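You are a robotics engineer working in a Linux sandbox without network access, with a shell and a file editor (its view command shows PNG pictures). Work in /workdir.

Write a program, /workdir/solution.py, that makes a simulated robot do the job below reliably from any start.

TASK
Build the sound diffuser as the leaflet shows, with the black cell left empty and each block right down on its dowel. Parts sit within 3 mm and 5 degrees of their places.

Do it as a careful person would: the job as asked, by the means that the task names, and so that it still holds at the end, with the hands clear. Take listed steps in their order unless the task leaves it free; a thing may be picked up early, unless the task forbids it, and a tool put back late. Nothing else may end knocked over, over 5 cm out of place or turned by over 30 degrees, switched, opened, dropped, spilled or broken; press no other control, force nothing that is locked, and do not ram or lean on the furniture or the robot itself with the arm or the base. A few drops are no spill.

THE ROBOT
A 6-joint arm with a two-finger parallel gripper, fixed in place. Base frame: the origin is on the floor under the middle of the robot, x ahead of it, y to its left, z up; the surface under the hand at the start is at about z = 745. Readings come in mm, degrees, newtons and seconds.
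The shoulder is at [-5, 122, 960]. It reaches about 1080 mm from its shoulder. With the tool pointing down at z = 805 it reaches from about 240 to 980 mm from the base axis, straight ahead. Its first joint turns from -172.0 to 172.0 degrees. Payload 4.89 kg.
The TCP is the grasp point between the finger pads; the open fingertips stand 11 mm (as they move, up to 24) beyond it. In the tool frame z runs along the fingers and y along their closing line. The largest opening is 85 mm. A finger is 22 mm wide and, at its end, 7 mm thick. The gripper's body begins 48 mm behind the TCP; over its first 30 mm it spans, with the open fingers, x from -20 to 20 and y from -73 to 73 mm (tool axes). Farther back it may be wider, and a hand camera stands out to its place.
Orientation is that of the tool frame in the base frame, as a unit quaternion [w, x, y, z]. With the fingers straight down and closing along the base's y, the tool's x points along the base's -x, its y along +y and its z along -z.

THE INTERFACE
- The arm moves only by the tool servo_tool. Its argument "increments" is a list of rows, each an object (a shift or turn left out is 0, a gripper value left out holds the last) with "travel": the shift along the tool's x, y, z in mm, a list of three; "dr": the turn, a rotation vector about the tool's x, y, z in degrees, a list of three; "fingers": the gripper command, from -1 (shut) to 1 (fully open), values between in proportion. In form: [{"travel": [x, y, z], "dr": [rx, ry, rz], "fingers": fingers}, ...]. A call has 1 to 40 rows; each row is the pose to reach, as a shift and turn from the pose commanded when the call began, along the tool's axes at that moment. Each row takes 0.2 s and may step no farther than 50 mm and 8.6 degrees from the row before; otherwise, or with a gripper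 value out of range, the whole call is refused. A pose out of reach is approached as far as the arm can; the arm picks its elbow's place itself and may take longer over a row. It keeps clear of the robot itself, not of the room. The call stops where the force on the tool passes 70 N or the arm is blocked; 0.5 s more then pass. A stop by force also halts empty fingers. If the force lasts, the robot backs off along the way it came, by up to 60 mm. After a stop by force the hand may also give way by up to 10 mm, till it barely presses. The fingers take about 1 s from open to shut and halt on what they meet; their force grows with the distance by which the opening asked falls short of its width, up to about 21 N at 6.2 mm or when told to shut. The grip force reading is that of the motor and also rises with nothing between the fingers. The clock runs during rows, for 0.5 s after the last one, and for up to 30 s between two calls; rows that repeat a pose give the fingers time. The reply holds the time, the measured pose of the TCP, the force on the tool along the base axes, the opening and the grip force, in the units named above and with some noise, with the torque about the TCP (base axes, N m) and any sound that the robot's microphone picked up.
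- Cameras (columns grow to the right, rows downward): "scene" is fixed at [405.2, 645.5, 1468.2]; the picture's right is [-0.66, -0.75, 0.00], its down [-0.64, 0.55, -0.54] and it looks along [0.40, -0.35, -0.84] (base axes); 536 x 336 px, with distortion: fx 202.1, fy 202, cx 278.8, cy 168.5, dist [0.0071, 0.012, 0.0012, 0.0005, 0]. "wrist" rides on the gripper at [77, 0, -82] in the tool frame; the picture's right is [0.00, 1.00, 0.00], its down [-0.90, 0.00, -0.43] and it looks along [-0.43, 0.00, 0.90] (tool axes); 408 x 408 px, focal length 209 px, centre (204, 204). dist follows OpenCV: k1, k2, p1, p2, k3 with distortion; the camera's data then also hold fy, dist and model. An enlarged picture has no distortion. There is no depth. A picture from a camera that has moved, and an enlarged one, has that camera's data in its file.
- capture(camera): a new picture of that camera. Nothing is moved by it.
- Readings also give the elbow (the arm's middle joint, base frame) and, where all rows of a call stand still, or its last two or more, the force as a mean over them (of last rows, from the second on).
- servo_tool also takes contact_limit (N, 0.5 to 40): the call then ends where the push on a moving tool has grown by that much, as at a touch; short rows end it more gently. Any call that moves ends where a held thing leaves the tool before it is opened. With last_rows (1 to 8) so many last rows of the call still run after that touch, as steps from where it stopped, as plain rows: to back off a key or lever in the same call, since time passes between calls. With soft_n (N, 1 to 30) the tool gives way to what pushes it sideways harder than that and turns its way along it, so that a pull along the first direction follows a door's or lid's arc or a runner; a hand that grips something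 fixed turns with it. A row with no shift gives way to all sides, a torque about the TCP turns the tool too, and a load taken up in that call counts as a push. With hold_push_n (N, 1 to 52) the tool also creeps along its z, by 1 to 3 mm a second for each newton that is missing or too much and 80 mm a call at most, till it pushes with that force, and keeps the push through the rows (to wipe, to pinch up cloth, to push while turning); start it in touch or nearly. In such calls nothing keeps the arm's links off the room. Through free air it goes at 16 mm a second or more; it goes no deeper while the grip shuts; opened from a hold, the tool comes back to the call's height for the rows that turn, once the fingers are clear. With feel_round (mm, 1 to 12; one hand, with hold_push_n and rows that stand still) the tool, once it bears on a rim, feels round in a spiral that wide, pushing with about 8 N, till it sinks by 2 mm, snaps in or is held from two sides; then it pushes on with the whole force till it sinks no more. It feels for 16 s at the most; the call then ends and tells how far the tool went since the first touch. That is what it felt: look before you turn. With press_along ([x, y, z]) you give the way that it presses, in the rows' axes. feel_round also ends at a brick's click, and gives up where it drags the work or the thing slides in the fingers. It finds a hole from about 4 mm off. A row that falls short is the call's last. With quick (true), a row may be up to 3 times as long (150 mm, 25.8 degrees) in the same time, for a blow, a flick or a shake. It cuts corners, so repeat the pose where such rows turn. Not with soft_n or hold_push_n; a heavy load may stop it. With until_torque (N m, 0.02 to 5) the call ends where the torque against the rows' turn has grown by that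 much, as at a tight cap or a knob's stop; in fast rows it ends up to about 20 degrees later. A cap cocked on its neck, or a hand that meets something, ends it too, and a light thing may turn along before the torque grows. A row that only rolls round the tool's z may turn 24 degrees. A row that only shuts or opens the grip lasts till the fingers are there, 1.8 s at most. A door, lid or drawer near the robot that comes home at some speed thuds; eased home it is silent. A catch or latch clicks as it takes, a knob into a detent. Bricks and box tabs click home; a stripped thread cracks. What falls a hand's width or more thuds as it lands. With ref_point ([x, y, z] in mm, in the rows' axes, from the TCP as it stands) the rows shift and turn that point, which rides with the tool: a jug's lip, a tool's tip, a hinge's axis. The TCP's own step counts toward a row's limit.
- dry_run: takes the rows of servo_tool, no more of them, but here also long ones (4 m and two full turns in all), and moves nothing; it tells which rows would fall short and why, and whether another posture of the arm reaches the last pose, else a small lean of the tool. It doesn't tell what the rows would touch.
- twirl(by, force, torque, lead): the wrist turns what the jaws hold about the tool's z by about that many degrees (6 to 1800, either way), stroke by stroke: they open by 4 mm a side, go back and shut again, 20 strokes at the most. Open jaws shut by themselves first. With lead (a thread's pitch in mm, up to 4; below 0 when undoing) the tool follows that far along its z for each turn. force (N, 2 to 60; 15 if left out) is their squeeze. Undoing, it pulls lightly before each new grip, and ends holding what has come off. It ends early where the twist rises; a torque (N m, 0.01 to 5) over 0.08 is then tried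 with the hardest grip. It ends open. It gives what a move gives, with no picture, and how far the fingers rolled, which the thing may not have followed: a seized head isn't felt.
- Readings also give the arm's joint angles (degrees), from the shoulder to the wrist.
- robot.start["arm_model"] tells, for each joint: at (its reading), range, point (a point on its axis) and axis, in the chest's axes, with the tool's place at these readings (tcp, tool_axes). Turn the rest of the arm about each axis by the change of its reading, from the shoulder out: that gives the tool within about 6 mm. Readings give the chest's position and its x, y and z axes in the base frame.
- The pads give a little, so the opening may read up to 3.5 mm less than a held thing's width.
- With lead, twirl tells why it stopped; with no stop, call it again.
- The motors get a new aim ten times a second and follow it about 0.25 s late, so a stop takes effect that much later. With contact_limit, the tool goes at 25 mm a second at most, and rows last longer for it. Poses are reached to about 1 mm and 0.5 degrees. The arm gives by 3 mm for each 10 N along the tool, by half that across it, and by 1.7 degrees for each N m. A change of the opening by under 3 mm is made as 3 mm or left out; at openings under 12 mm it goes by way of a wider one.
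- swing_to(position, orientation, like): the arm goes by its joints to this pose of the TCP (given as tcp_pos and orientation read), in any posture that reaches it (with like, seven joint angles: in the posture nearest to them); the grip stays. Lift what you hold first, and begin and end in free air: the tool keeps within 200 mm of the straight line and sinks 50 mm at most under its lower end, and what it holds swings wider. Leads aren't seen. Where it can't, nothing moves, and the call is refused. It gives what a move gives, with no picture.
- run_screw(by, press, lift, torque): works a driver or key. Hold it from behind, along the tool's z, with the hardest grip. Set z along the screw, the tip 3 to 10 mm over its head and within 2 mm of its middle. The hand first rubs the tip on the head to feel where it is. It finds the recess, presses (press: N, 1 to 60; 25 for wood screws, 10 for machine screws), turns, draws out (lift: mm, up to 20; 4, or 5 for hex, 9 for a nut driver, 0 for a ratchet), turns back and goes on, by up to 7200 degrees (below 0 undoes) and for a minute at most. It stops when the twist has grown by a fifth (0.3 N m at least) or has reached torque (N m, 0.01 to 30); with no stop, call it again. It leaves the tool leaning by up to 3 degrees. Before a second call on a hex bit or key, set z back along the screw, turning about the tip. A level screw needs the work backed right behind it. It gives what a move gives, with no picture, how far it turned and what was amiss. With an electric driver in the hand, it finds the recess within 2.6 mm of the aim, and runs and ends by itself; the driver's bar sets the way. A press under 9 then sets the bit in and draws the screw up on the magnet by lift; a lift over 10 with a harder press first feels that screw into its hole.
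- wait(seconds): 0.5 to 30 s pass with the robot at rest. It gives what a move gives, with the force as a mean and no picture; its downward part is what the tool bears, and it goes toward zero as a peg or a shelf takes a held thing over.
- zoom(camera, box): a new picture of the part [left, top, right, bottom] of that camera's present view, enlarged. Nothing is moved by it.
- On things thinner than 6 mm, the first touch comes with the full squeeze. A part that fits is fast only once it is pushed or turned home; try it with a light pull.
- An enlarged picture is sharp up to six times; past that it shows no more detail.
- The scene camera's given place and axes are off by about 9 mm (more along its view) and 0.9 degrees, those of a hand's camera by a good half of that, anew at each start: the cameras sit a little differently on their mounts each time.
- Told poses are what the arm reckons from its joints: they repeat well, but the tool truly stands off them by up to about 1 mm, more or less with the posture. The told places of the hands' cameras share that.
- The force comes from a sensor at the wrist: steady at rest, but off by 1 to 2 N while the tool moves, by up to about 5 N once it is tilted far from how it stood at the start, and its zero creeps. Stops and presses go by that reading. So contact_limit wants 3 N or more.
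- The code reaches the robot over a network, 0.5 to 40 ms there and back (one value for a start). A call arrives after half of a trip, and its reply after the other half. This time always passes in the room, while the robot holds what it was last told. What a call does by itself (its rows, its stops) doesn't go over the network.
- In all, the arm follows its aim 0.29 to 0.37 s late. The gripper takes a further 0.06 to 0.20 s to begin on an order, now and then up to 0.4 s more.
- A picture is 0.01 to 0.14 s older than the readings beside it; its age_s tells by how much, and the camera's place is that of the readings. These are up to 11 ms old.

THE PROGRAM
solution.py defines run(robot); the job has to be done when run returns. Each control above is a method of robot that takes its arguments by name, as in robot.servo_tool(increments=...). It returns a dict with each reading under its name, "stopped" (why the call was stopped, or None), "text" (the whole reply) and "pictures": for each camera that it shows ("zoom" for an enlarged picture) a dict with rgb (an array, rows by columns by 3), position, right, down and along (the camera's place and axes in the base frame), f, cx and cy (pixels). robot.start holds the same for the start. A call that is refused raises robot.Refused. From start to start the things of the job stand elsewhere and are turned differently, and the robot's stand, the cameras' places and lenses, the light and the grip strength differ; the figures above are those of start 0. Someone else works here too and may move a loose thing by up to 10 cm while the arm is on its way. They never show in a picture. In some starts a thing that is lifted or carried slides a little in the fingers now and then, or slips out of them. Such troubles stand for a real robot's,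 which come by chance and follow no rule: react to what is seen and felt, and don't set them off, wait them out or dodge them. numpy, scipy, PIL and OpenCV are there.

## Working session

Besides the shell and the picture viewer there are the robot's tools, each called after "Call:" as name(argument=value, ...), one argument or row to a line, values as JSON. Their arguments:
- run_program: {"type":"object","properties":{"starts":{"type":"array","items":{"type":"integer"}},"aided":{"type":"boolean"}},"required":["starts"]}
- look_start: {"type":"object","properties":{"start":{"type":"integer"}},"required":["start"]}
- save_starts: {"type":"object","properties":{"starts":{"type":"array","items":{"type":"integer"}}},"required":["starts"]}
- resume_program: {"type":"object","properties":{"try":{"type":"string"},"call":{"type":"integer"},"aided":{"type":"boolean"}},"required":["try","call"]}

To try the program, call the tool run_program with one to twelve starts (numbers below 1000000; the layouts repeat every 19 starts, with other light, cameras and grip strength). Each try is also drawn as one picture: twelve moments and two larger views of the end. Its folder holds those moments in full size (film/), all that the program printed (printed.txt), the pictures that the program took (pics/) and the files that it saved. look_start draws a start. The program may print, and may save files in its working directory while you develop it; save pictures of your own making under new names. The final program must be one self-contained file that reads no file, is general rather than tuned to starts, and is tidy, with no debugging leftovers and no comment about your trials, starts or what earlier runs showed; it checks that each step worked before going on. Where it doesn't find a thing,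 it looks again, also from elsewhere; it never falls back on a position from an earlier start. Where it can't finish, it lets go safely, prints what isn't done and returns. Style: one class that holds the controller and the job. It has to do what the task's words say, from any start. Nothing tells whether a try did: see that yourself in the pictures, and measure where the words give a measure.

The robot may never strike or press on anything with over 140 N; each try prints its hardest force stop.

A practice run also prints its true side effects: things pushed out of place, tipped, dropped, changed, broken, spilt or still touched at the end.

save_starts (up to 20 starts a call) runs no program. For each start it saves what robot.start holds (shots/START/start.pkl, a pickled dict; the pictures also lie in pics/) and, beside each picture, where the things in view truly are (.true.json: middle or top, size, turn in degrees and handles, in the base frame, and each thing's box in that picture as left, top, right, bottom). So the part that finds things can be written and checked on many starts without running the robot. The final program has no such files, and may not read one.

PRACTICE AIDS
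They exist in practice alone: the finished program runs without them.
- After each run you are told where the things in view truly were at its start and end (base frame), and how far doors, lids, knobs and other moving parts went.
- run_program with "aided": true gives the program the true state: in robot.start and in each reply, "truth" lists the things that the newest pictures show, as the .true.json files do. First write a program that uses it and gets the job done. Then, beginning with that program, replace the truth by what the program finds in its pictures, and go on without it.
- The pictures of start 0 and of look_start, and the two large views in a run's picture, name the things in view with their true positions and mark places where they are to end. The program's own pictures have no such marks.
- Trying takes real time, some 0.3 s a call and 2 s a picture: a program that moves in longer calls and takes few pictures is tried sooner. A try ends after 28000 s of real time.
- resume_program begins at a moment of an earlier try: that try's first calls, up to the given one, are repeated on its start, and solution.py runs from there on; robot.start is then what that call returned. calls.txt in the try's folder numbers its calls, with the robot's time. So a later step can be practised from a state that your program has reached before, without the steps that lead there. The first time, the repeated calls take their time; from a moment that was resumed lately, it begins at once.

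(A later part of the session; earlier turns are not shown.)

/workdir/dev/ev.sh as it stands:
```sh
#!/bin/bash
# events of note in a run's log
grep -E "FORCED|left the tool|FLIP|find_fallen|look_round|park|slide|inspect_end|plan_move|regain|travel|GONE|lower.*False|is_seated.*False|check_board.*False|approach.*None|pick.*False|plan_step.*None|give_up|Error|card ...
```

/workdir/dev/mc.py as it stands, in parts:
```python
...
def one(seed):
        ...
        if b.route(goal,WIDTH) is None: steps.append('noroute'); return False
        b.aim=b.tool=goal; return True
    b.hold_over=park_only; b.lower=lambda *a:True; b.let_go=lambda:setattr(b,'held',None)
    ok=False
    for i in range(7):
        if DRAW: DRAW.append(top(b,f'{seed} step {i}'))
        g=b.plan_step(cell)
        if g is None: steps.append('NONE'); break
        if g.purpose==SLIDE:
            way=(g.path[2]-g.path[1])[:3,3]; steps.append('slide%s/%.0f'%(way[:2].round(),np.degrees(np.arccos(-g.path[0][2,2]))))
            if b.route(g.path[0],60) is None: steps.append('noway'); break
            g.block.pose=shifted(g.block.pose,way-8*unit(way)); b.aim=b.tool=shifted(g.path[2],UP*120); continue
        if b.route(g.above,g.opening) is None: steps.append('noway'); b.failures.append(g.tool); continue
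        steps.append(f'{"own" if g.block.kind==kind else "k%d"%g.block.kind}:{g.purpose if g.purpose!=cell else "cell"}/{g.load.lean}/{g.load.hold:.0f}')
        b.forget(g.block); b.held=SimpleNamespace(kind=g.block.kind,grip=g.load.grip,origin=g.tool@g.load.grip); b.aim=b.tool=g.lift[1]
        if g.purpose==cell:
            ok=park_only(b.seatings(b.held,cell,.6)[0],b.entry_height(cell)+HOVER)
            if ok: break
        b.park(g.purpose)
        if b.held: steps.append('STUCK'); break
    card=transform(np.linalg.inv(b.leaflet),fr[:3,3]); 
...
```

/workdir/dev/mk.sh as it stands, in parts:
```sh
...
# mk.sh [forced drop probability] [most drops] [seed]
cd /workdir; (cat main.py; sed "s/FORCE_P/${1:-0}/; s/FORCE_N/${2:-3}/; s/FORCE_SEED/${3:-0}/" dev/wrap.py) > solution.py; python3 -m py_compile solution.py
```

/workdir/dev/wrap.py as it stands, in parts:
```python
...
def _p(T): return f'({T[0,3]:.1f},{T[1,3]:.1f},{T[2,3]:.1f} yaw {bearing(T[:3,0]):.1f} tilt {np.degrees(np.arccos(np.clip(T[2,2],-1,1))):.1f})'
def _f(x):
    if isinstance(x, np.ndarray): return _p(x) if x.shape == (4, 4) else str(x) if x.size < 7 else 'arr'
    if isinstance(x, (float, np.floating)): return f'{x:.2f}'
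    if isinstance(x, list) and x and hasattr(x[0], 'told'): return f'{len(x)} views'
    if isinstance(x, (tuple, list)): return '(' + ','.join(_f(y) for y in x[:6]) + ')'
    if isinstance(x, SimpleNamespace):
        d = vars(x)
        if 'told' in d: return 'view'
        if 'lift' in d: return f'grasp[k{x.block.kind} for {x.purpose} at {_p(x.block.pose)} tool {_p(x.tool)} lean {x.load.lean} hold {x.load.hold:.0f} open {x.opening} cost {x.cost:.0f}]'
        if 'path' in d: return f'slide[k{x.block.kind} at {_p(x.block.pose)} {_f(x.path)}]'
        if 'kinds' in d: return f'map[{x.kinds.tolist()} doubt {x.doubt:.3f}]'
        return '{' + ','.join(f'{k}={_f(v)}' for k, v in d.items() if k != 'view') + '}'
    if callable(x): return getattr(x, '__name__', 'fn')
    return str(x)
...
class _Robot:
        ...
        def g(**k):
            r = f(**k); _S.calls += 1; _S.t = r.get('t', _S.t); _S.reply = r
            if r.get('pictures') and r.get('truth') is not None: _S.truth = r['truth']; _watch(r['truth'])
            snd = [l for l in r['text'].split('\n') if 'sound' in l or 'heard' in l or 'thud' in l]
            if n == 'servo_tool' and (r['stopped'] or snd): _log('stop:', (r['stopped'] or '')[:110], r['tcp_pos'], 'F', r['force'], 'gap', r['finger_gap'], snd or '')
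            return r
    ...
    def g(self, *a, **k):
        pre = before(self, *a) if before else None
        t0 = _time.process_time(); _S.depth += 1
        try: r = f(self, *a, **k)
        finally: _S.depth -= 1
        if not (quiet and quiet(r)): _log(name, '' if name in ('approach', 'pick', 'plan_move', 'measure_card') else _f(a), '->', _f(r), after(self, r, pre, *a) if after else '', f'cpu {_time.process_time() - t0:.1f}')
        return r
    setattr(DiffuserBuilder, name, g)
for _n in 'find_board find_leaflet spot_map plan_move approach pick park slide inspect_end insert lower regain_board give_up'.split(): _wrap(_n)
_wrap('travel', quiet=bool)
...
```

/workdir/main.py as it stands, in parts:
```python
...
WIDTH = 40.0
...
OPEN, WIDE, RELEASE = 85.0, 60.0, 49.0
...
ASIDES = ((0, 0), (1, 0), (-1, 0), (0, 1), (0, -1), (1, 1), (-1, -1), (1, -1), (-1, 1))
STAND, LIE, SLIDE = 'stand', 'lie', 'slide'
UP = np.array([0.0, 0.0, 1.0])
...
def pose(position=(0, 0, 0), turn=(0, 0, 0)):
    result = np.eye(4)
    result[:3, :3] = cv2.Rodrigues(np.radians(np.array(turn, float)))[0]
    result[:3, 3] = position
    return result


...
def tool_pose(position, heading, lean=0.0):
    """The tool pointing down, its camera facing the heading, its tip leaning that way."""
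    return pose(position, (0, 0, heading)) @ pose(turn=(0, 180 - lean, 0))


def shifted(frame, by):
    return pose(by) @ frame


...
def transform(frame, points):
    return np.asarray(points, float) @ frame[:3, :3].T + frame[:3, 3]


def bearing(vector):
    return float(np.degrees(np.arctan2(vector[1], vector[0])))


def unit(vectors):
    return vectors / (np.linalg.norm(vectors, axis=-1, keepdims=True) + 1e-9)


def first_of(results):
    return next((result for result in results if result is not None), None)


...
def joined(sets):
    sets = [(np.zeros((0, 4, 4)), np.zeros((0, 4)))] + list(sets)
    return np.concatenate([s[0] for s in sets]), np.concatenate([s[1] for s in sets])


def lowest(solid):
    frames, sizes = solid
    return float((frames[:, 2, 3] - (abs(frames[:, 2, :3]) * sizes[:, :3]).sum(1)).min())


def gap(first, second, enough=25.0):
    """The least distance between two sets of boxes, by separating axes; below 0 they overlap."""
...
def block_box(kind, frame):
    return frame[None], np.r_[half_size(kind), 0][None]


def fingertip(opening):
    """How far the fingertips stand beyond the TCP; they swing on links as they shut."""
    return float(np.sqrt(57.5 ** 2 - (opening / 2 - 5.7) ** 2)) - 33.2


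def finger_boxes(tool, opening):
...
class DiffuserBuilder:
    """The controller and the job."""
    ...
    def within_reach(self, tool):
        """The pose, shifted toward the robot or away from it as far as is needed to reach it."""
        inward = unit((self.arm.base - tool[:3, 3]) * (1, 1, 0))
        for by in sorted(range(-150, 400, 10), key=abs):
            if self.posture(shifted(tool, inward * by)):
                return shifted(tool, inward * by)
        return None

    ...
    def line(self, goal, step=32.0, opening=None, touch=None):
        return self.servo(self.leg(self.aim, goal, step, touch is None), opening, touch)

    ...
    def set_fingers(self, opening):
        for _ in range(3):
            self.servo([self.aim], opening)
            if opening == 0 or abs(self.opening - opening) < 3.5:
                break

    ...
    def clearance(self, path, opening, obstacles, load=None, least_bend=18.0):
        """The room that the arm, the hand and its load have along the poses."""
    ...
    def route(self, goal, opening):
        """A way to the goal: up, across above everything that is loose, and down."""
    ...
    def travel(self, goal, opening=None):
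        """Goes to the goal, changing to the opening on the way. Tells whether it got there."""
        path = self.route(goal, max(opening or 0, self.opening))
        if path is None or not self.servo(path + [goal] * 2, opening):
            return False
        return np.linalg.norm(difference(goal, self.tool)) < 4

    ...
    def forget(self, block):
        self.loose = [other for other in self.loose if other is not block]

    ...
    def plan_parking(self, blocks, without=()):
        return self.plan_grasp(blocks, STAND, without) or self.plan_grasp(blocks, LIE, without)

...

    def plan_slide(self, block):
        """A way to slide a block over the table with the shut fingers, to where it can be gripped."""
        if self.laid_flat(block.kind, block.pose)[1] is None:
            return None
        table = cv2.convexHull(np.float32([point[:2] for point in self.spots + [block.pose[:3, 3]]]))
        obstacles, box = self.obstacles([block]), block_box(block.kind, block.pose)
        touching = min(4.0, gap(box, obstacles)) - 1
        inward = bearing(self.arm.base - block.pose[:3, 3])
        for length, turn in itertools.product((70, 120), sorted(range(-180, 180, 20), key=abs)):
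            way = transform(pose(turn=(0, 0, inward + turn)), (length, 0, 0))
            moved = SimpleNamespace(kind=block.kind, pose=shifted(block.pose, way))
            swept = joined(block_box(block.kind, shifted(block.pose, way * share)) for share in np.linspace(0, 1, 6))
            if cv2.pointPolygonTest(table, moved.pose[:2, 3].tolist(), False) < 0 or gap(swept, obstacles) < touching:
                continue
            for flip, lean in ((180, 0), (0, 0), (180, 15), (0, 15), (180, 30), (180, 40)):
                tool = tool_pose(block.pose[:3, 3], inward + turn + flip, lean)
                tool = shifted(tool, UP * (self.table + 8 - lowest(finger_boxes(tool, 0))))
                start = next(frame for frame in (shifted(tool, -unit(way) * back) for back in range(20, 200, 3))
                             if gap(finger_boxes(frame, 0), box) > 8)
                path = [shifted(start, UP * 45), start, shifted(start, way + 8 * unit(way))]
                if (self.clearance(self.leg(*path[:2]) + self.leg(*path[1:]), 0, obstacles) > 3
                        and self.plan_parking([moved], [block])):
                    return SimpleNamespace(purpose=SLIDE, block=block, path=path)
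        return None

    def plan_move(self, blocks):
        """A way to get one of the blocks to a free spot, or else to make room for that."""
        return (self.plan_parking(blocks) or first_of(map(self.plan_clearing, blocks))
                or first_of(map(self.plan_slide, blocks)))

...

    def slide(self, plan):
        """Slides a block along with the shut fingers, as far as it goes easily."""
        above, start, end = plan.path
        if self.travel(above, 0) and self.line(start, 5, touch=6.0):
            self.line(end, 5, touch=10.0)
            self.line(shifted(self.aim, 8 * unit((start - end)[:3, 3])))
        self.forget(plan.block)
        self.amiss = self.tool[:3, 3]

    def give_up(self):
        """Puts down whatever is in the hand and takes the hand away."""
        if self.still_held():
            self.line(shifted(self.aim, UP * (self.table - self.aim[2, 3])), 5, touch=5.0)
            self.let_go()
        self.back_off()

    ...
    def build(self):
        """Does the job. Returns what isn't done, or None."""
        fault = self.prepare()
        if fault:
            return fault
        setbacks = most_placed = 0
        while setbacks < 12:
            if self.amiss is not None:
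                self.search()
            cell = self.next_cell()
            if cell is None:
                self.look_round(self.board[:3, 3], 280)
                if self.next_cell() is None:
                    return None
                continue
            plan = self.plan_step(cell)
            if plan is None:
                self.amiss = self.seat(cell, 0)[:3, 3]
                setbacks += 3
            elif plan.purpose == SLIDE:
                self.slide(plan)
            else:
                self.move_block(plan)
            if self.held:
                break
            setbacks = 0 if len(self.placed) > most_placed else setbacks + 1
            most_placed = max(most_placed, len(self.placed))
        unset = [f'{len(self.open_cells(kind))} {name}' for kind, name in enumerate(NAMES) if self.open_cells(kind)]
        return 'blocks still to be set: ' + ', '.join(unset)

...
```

```bash
cd /workdir/dev; cat > t9.py <<'EOF'
import mc
from off import *
def ps(b,block):
    obstacles, box = b.obstacles([block]), block_box(block.kind, block.pose)
    inward = bearing(b.arm.base - block.pose[:3, 3]); way=transform(pose(turn=(0,0,inward)),(120,0,0))
    table = cv2.convexHull(np.float32([point[:2] for point in b.spots + [block.pose[:3, 3]]]))
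    for L in (70,120): print(L,'gap',gap(block_box(block.kind,shifted(block.pose,way*L/120)),obstacles),cv2.pointPolygonTest(table,shifted(block.pose,way*L/120)[:2,3].tolist(),False),bool(b.plan_parking([SimpleNamespace(kind=block.kind,pose=shifted(block.pose,way*L/120))],[block])))
    for lean in (0,15,30,40,50,60):
        tool = tool_pose(block.pose[:3, 3], inward + 180, lean)
        tool = shifted(tool, UP * (b.table + 8 - lowest(finger_boxes(tool, 0))))
        start = next(frame for frame in (shifted(tool, -unit(way) * back) for back in range(20, 200, 3)) if gap(finger_boxes(frame, 0), box) > 8)
        print(lean,np.linalg.norm((start-block.pose)[:2,3]).round(),start[2,3].round(),[[round(b.clearance([t],0,obstacles,None,lb),1) for t in (shifted(start,UP*45),start,shifted(start,way))] for lb in (18,8)])
M.DiffuserBuilder.plan_slide=ps
for s in (22,43,103,121): print(mc.one(s))
EOF
python3 t9.py
```

```text
70 gap 25.0 1.0 True
120 gap 25.0 1.0 True
0 56.0 776.0 [[-inf, -inf, -inf], [-inf, -inf, -inf]]
15 59.0 778.0 [[-inf, -inf, np.float64(8.0)], [-inf, -inf, np.float64(8.0)]]
30 68.0 779.0 [[-inf, -inf, np.float64(8.0)], [-inf, -inf, np.float64(8.0)]]
40 71.0 778.0 [[-inf, -inf, -0.4], [-inf, -inf, -0.4]]
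50 89.0 776.0 [[-inf, -inf, -29.0], [-inf, -inf, -29.0]]
60 110.0 774.0 [[-inf, -inf, -49.3], [-inf, -inf, -49.3]]
(False, 22, '012_start16', 2, 'lie', 'r 994', 'axis -64', 'card', array([ 197., -443.]), '0s', ['NONE'])
70 gap 25.0 1.0 True
120 gap 25.0 1.0 True
0 47.0 777.0 [[-inf, -inf, -4.0], [-inf, -inf, -4.0]]
15 50.0 779.0 [[-inf, -inf, np.float64(8.0)], [-inf, -inf, np.float64(8.0)]]
30 59.0 779.0 [[-inf, -inf, np.float64(8.0)], [-58.8, -76.9, np.float64(8.0)]]
40 65.0 779.0 [[-38.8, -60.7, np.float64(8.0)], [-38.8, -60.7, np.float64(8.0)]]
50 80.0 777.0 [[-56.0, -81.7, -28.3], [-56.0, -81.7, -28.3]]
60 101.0 775.0 [[-102.4, -inf, -35.6], [-102.4, -103.6, -35.6]]
(False, 43, '011_start5', 2, 'lie', 'r 966', 'axis 101', 'card', array([-366., -418.]), '1s', ['NONE'])
70 gap 25.0 1.0 True
120 gap 25.0 1.0 True
0 47.0 777.0 [[-inf, -inf, -inf], [-inf, -inf, -43.4]]
15 50.0 779.0 [[-inf, -inf, np.float64(8.0)], [-inf, -inf, np.float64(8.0)]]
30 56.0 779.0 [[-inf, -inf, np.float64(8.0)], [-inf, -inf, np.float64(8.0)]]
40 62.0 778.0 [[-inf, -inf, np.float64(8.0)], [-50.9, -inf, np.float64(8.0)]]
50 80.0 777.0 [[-inf, -inf, np.float64(-0.9)], [-inf, -inf, np.float64(-0.9)]]
60 98.0 775.0 [[-inf, -inf, -29.8], [-inf, -inf, -29.8]]
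(False, 103, '012_start15', 0, 'lie', 'r 995', 'axis -41', 'card', array([-131., -462.]), '0s', ['NONE'])
70 gap 25.0 1.0 True
120 gap 25.0 1.0 True
0 53.0 778.0 [[-inf, -inf, -inf], [-inf, -inf, -inf]]
15 56.0 780.0 [[-inf, -inf, np.float64(8.0)], [-inf, -inf, np.float64(8.0)]]
30 65.0 780.0 [[-inf, -inf, np.float64(8.0)], [-inf, -inf, np.float64(8.0)]]
40 71.0 780.0 [[-inf, -inf, 0.4], [-inf, -inf, 0.4]]
50 89.0 778.0 [[-inf, -inf, -43.4], [-inf, -inf, -43.4]]
60 110.0 776.0 [[-inf, -inf, -61.8], [-inf, -inf, -61.8]]
(False, 121, '011_start14', 3, 'lie', 'r 1000', 'axis -109', 'card', array([-426.,  -13.]), '0s', ['NONE'])
```

```bash
cd /workdir; python3 - <<'EOF'
s=open('main.py').read()
def rep(a,b,n=1):
    global s
    assert s.count(a)==n,(s.count(a),a)
    s=s.replace(a,b)
rep("STAND, LIE, SLIDE = 'stand', 'lie', 'slide'","STAND, LIE, DRAG = 'stand', 'lie', 'drag'")
i=s.index("    def plan_slide(self, block):"); j=s.index("    def plan_move(self, blocks):")
s=s[:i]+'''    def pinches(self, block, obstacles):
        """Tool poses, each with an opening, that get the fingers round a block, squarely or not."""
        box, middle = block_box(block.kind, block.pose), block.pose[:3, 3]
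        outward = bearing(middle - self.arm.base)
        for below, lean, turn in itertools.product((14, 7, 0), (0, 15, 30, 40), range(-90, 91, 10)):
            pad = np.r_[middle[:2], 2 * middle[2] - lowest(box) - below]
            tool = tool_pose(pad, outward + turn, lean) @ pose((0, 0, 10 - fingertip(WIDTH)))
            if self.clearance([tool], WIDTH, obstacles) < 1.5:
                continue
            path = [tool @ pose((0, 0, -back)) for back in range(0, 61, 15)]
            for opening in (WIDE, 72.0, OPEN):
                if gap(joined(finger_boxes(frame, opening) for frame in path), box) > 3.5:
                    if self.clearance(path, opening, obstacles) > 2:
                        yield tool, opening
                    break

    def plan_drag(self, block):
        """A way to drag a block that has no proper grip over the table to where it has one."""
        box, obstacles = block_box(block.kind, block.pose), self.obstacles([block])
        pinches = list(self.pinches(block, obstacles)) if lowest(box) < self.table + 10 else []
        table = cv2.convexHull(np.float32([point[:2] for point in self.spots + [block.pose[:3, 3]]]))
        touching, shares = min(3.0, gap(box, obstacles)) - 0.5, np.linspace(0.1, 1, 7)
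        inward = bearing(self.arm.base - block.pose[:3, 3])
        for length, turn in itertools.product((60, 110, 170), sorted(range(-180, 180, 30), key=abs)):
            way = transform(pose(turn=(0, 0, inward + turn)), (length, 0, 0))
            moved = SimpleNamespace(kind=block.kind, pose=shifted(block.pose, way))
            swept = joined(block_box(block.kind, shifted(block.pose, way * share)) for share in shares)
            if cv2.pointPolygonTest(table, moved.pose[:2, 3].tolist(), False) < 0 or gap(swept, obstacles) < touching:
                continue
            drag = first_of(
                SimpleNamespace(purpose=DRAG, block=block, tool=tool, opening=opening, way=way)
                for tool, opening in pinches
                if self.clearance([shifted(tool, way * share) for share in shares], opening, obstacles) > 2)
            if drag and self.plan_parking([moved], [block]):
                return drag
        return None

'''+s[j:]
rep("first_of(map(self.plan_slide, blocks))","first_of(map(self.plan_drag, blocks))")
i=s.index("    def slide(self, plan):"); j=s.index("    def give_up(self):")
s=s[:i]+'''    def drag(self, plan):
        """Pinches a block and draws it along the table, as far as it goes easily."""
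        if (self.travel(plan.tool @ pose((0, 0, -60)), plan.opening)
                and self.line(plan.tool, 5, touch=6.0)):
            self.set_fingers(0)
            if self.opening > 20:
                self.line(shifted(self.aim, plan.way + 2 * UP), 5, touch=10.0)
            self.set_fingers(plan.opening)
        self.forget(plan.block)
        self.amiss = self.tool[:3, 3]

'''+s[j:]
rep('''            elif plan.purpose == SLIDE:
                self.slide(plan)''','''            elif plan.purpose == DRAG:
                self.drag(plan)''')
open('main.py','w').write(s)
m=open('dev/mc.py').read()
i=m.index("        if g.purpose==SLIDE:"); j=m.index("        if b.route(g.above")
m=m[:i]+"""        if g.purpose==DRAG:
            steps.append('drag%s/tilt %.0f/open %d/z %d'%(g.way[:2].round(),np.degrees(np.arccos(-g.tool[2,2])),g.opening,g.tool[2,3]-b.table))
            if b.route(g.tool@pose((0,0,-60)),g.opening) is None: steps.append('noway'); break
            g.block.pose=shifted(g.block.pose,g.way); b.aim=b.tool=b.within_reach(shifted(g.tool,g.way+UP*120)); continue
"""+m[j:]
open('dev/mc.py','w').write(m)
w=open('dev/wrap.py').read()
w=w.replace("park slide inspect_end","park drag inspect_end").replace("if 'path' in d: return f'slide[k{x.block.kind} at {_p(x.block.pose)} {_f(x.path)}]'","if 'way' in d: return f'drag[k{x.block.kind} at {_p(x.block.pose)} tool {_p(x.tool)} open {x.opening} way {x.way}]'")
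open('dev/wrap.py','w').write(w)
EOF
sed -i 's/park|slide|/park|drag|/' dev/ev.sh; cd dev; time OMP_NUM_THREADS=1 python3 mc.py 22 43 71 103 105 121 145
```

```text
7 ok 6 steps Counter({3: 6})
True 22 012_start16 2 lie r 994 axis -64 card [ 197. -443.] 1s ['drag[-31. -52.]/tilt 40/open 85/z 49', 'own:lie/110/31', 'own:cell/30/23']
True 43 011_start5 2 lie r 966 axis 101 card [-366. -418.] 2s ['drag[-103.   38.]/tilt 30/open 85/z 36', 'own:stand/-60/26', 'own:cell/0/32']
True 71 012_start6 0 lie r 556 axis 57 card [-145. -279.] 9s ['drag[-46.  39.]/tilt 0/open 60/z 38', 'own:stand/-60/23', 'own:cell/0/17']
False 103 012_start15 0 lie r 995 axis -41 card [-131. -462.] 0s ['NONE']
True 105 011_start14 3 lie r 933 axis -83 card [-465. -131.] 3s ['drag[-45. -39.]/tilt 15/open 60/z 38', 'own:stand/-60/16', 'own:cell/0/19']
True 121 011_start14 3 lie r 1000 axis -109 card [-426.  -13.] 1s ['drag[-49. -34.]/tilt 30/open 85/z 36', 'own:stand/-60/26', 'own:cell/0/19']
True 145 012_start15 0 lie r 715 axis 162 card [  -5. -201.] 7s ['drag[-36. -48.]/tilt 0/open 60/z 38', 'own:lie/-100/20', 'own:cell/30/19']
real	0m13.247s
user	0m21.729s
sys	0m0.152s
```

```bash
cd /workdir; ls; ls dev runs; wc -l main.py; cat dev/mk.sh; cat dev/wrap.py
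```

```text
__pycache__
dev
main.py
pics
runs
shots
solution.py
start0
summ.py
summ2.py
dev:
base.py
col.npy
col.py
colstat.py
cv.py
det.py
det.txt
ed.py
ev.sh
geom.py
grid.py
grip.py
gv.py
hole.py
hole2.py
leaf.py
leaf2.py
leaf3.py
main_v1.py
main_v1b.py
mc.py
mk.sh
mont.py
off.py
rep.py
rv.py
show.py
slips.py
t1.py
t2.py
t3.py
t4.py
t5.py
t6.py
t7.py
t8.py
t9.py
wrap.py

runs:
002_start1
003_start0
004_start1
004_start20
005_start1
006_start1
007_start3
008_start1
009_start0
009_start14
009_start16
009_start2
009_start3
009_start5
010_start10
010_start11
010_start12
010_start13
010_start15
010_start17
010_start18
010_start4
010_start6
010_start7
010_start8
010_start9
011_start10
011_start14
011_start17
011_start5
012_start15
012_start16
012_start2
012_start6
012_start7
012_start8
1814 main.py
#!/bin/bash
# mk.sh [forced drop probability] [most drops] [seed]
cd /workdir; (cat main.py; sed "s/FORCE_P/${1:-0}/; s/FORCE_N/${2:-3}/; s/FORCE_SEED/${3:-0}/" dev/wrap.py) > solution.py; python3 -m py_compile solution.py


# ---- practice logging (not part of the final program)
import time as _time, pickle as _pickle, traceback as _tb
_LOG = open('log.txt', 'w', buffering=1)
np.set_printoptions(suppress=True, precision=2, linewidth=200)
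_S = SimpleNamespace(t=0.0, calls=0, truth=None, depth=0, reply=None)
def _log(*a): print(f'[{_S.calls:3d} {_S.t:6.1f}]' + ' ' * _S.depth, *a, file=_LOG)
def _p(T): return f'({T[0,3]:.1f},{T[1,3]:.1f},{T[2,3]:.1f} yaw {bearing(T[:3,0]):.1f} tilt {np.degrees(np.arccos(np.clip(T[2,2],-1,1))):.1f})'
def _f(x):
    if isinstance(x, np.ndarray): return _p(x) if x.shape == (4, 4) else str(x) if x.size < 7 else 'arr'
    if isinstance(x, (float, np.floating)): return f'{x:.2f}'
    if isinstance(x, list) and x and hasattr(x[0], 'told'): return f'{len(x)} views'
    if isinstance(x, (tuple, list)): return '(' + ','.join(_f(y) for y in x[:6]) + ')'
    if isinstance(x, SimpleNamespace):
        d = vars(x)
        if 'told' in d: return 'view'
        if 'lift' in d: return f'grasp[k{x.block.kind} for {x.purpose} at {_p(x.block.pose)} tool {_p(x.tool)} lean {x.load.lean} hold {x.load.hold:.0f} open {x.opening} cost {x.cost:.0f}]'
        if 'way' in d: return f'drag[k{x.block.kind} at {_p(x.block.pose)} tool {_p(x.tool)} open {x.opening} way {x.way}]'
        if 'kinds' in d: return f'map[{x.kinds.tolist()} doubt {x.doubt:.3f}]'
        return '{' + ','.join(f'{k}={_f(v)}' for k, v in d.items() if k != 'view') + '}'
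    if callable(x): return getattr(x, '__name__', 'fn')
    return str(x)
_S.known = []
def _watch(truth, first=False):
    for t in truth or []:
        if 'diffuser' not in t['name']: continue
        c = np.array(t['centre'])
        if not any(n == t['name'] and np.linalg.norm(c - o) < 2.5 for n, o in _S.known):
            _S.known.append((t['name'], c))
            if not first: _log('TRUTH new', t['name'], c, 'yaw', t['yaw'], 'tilt', t['tilt'])
class _Robot:
    def __init__(s, r): s._r = r; s.start = r.start; s.Refused = r.Refused; _S.truth = r.start.get('truth')
    def __getattr__(s, n):
        f = getattr(s._r, n)
        def g(**k):
            r = f(**k); _S.calls += 1; _S.t = r.get('t', _S.t); _S.reply = r
            if r.get('pictures') and r.get('truth') is not None: _S.truth = r['truth']; _watch(r['truth'])
            snd = [l for l in r['text'].split('\n') if 'sound' in l or 'heard' in l or 'thud' in l]
            if n == 'servo_tool' and (r['stopped'] or snd): _log('stop:', (r['stopped'] or '')[:110], r['tcp_pos'], 'F', r['force'], 'gap', r['finger_gap'], snd or '')
            return r
        return g
def _true(T):
    if not _S.truth: return ''
    t = min(_S.truth, key=lambda t: np.linalg.norm(np.array(t['centre']) - T[:3, 3]))
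    return f"true {t['name'].split()[0]} d={np.array(t['centre']) - T[:3,3]} dyaw={(t['yaw'] - bearing(T[:3,0]) + 45) % 90 - 45:.1f} tilt={t['tilt']}"
def _wrap(name, after=None, before=None, quiet=False):
    if not hasattr(DiffuserBuilder, name): return
    f = getattr(DiffuserBuilder, name)
    def g(self, *a, **k):
        pre = before(self, *a) if before else None
        t0 = _time.process_time(); _S.depth += 1
        try: r = f(self, *a, **k)
        finally: _S.depth -= 1
        if not (quiet and quiet(r)): _log(name, '' if name in ('approach', 'pick', 'plan_move', 'measure_card') else _f(a), '->', _f(r), after(self, r, pre, *a) if after else '', f'cpu {_time.process_time() - t0:.1f}')
        return r
    setattr(DiffuserBuilder, name, g)
for _n in 'find_board find_leaflet spot_map plan_move approach pick park drag inspect_end insert lower regain_board give_up'.split(): _wrap(_n)
_wrap('travel', quiet=bool)
_wrap('plan_step')
_wrap('measure_card', lambda s, r, p, *a: f'card_left {s.card_left}')
_wrap('calibrate', lambda s, r, p: f'mount {difference(s.mount_error, np.eye(4))} board {_p(s.board)} black {s.black_cell}')
_wrap('survey', lambda s, r, p, *a: f'leaflet {_p(s.leaflet)} spots {len(s.spots)} missing {s.missing()}\n' + '\n'.join(f'      k{b.kind} {_p(b.pose)} doubt {b.doubt:.1f} ' + _true0(b.pose) for b in s.loose))
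_wrap('see_blocks', lambda s, r, p, v: f'n={len(s.loose)} (was {len(p)}) fresh {sum(b.view is v for b in s.loose)} ' + ' '.join(f'NEW k{b.kind}{_p(b.pose)}' for b in s.loose if not any(b is o for o in p) and s.placed) + ' '.join(f' GONE k{b.kind}{_p(b.pose)}' for b in p if not any(b is o for o in s.loose)), lambda s, v: list(s.loose))
_wrap('check_grip', lambda s, r, p, *a: f'change {difference(s.held.grip, p)} ' + _true(s.tool @ s.held.grip) + _m(), lambda s, *a: s.held.grip.copy())
_wrap('check_board', lambda s, r, p, *a: f'change {difference(s.board, p)[[0,1,2,5]]} share {_S.fit[1]:.2f}', lambda s, *a: s.board.copy())
_wrap('is_seated', lambda s, r, p, c, *a: _true(s.seat(c, s.pattern[c])) + _m() + f' off {difference(_S.match.pose, s.seat(c, s.pattern[c]))}')
_wrap('look_round', lambda s, r, p, *a: f'missing {s.missing()} placed {len(s.placed)}')
_wrap('find_fallen', lambda s, r, p, *a: ('FOUND ' + _true(r) if r is not None else 'last') + _m())
_wrap('find_hole', lambda s, r, p, v, b: ('KEEP ' if b.pose is _S.hb[1] else 'FLIP ') + str(b.pose[:3, 2]), lambda s, v, b: setattr(_S, 'hb', (b, b.pose)), quiet=lambda r: _S.hb[0].pose is _S.hb[1] and _S.hb[0].view is not None)
_fit = DiffuserBuilder.fit
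def _fit2(self, *a, **k):
    r = _fit(self, *a, **k); _S.fit = r; return r
DiffuserBuilder.fit = _fit2
_loc = DiffuserBuilder.locate
def _loc2(self, *a, **k):
    _S.match = _loc(self, *a, **k); return _S.match
DiffuserBuilder.locate = _loc2
def _m():
    m = _S.match; return f' [seen {m.seen:.2f} col {m.colour:.2f} edg {m.edges:.2f} spill {m.spill:.2f}]'
_FORCE = FORCE_P
_hold = DiffuserBuilder.hold_over
def _hold2(self, target, rise):
    if not hasattr(_S, 'rng'): _S.rng = np.random.default_rng(int(abs(self.board[0, 3] * 1000)) + FORCE_SEED); _S.drops = 0
    if _S.rng.random() < _FORCE and _S.drops < FORCE_N:
        path = self.route(shifted(target, UP * rise) @ np.linalg.inv(self.held.grip), WIDTH)
        if path and len(path) > 6:
            _S.drops += 1
            k = int(_S.rng.integers(4, min(len(path), 39) + 1))
            rows = []
            for i, frame in enumerate(path[:k]):
                step = difference(np.linalg.inv(self.aim) @ frame, np.eye(4))
                rows.append({'travel': step[:3].tolist(), 'dr': step[3:].tolist()})
                if i >= k - 2: rows[-1]['fingers'] = 2 * 46 / 85 - 1
            if np.linalg.norm(rows[-1]['dr']) < 160:
                _log('FORCED DROP of kind', self.held.kind, 'at', _p(path[k - 2]))
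                self.note(self.robot.servo_tool(increments=rows)); self.aim = self.tool.copy()
                self.held, self.amiss = None, self.tool[:3, 3]
                return False
    return _hold(self, target, rise)
DiffuserBuilder.hold_over = _hold2
import copy as _copy, os as _os
_dev = DiffuserBuilder.develop
def _dev2(self, picture, *a, **k):
    import sys
    st = {k: v for k, v in vars(self).items() if k not in ('robot', 'loose')}
    st['loose'] = [SimpleNamespace(**{k: (None if k == 'view' else v) for k, v in vars(b).items()}) for b in self.loose]
    pic = dict(picture); pic['rgb'] = cv2.imencode('.png', np.asarray(picture['rgb']))[1]
    f = sys._getframe(1); who = []
    while f: who.append(f.f_code.co_name); f = f.f_back
    who = [n for n in who if n not in ('g', 'look', 'run', 'build', '<genexpr>', '<listcomp>', 'views_of')][0]
    _pickle.dump(dict(state=st, picture=pic, truth=_S.truth, who=who), open(f'st_{_S.calls:03d}_{who}.pkl', 'wb'))
    return _dev(self, picture, *a, **k)
DiffuserBuilder.develop = _dev2
_run = run
def _true0(T):
    keep, _S.truth = _S.truth, _S.truth0
    try: return _true(T)
    finally: _S.truth = keep
def run(robot):
    _S.truth0 = robot.start.get('truth'); _watch(_S.truth0, True)
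    try: _run(_Robot(robot))
    except Exception: _log(_tb.format_exc()); raise
```

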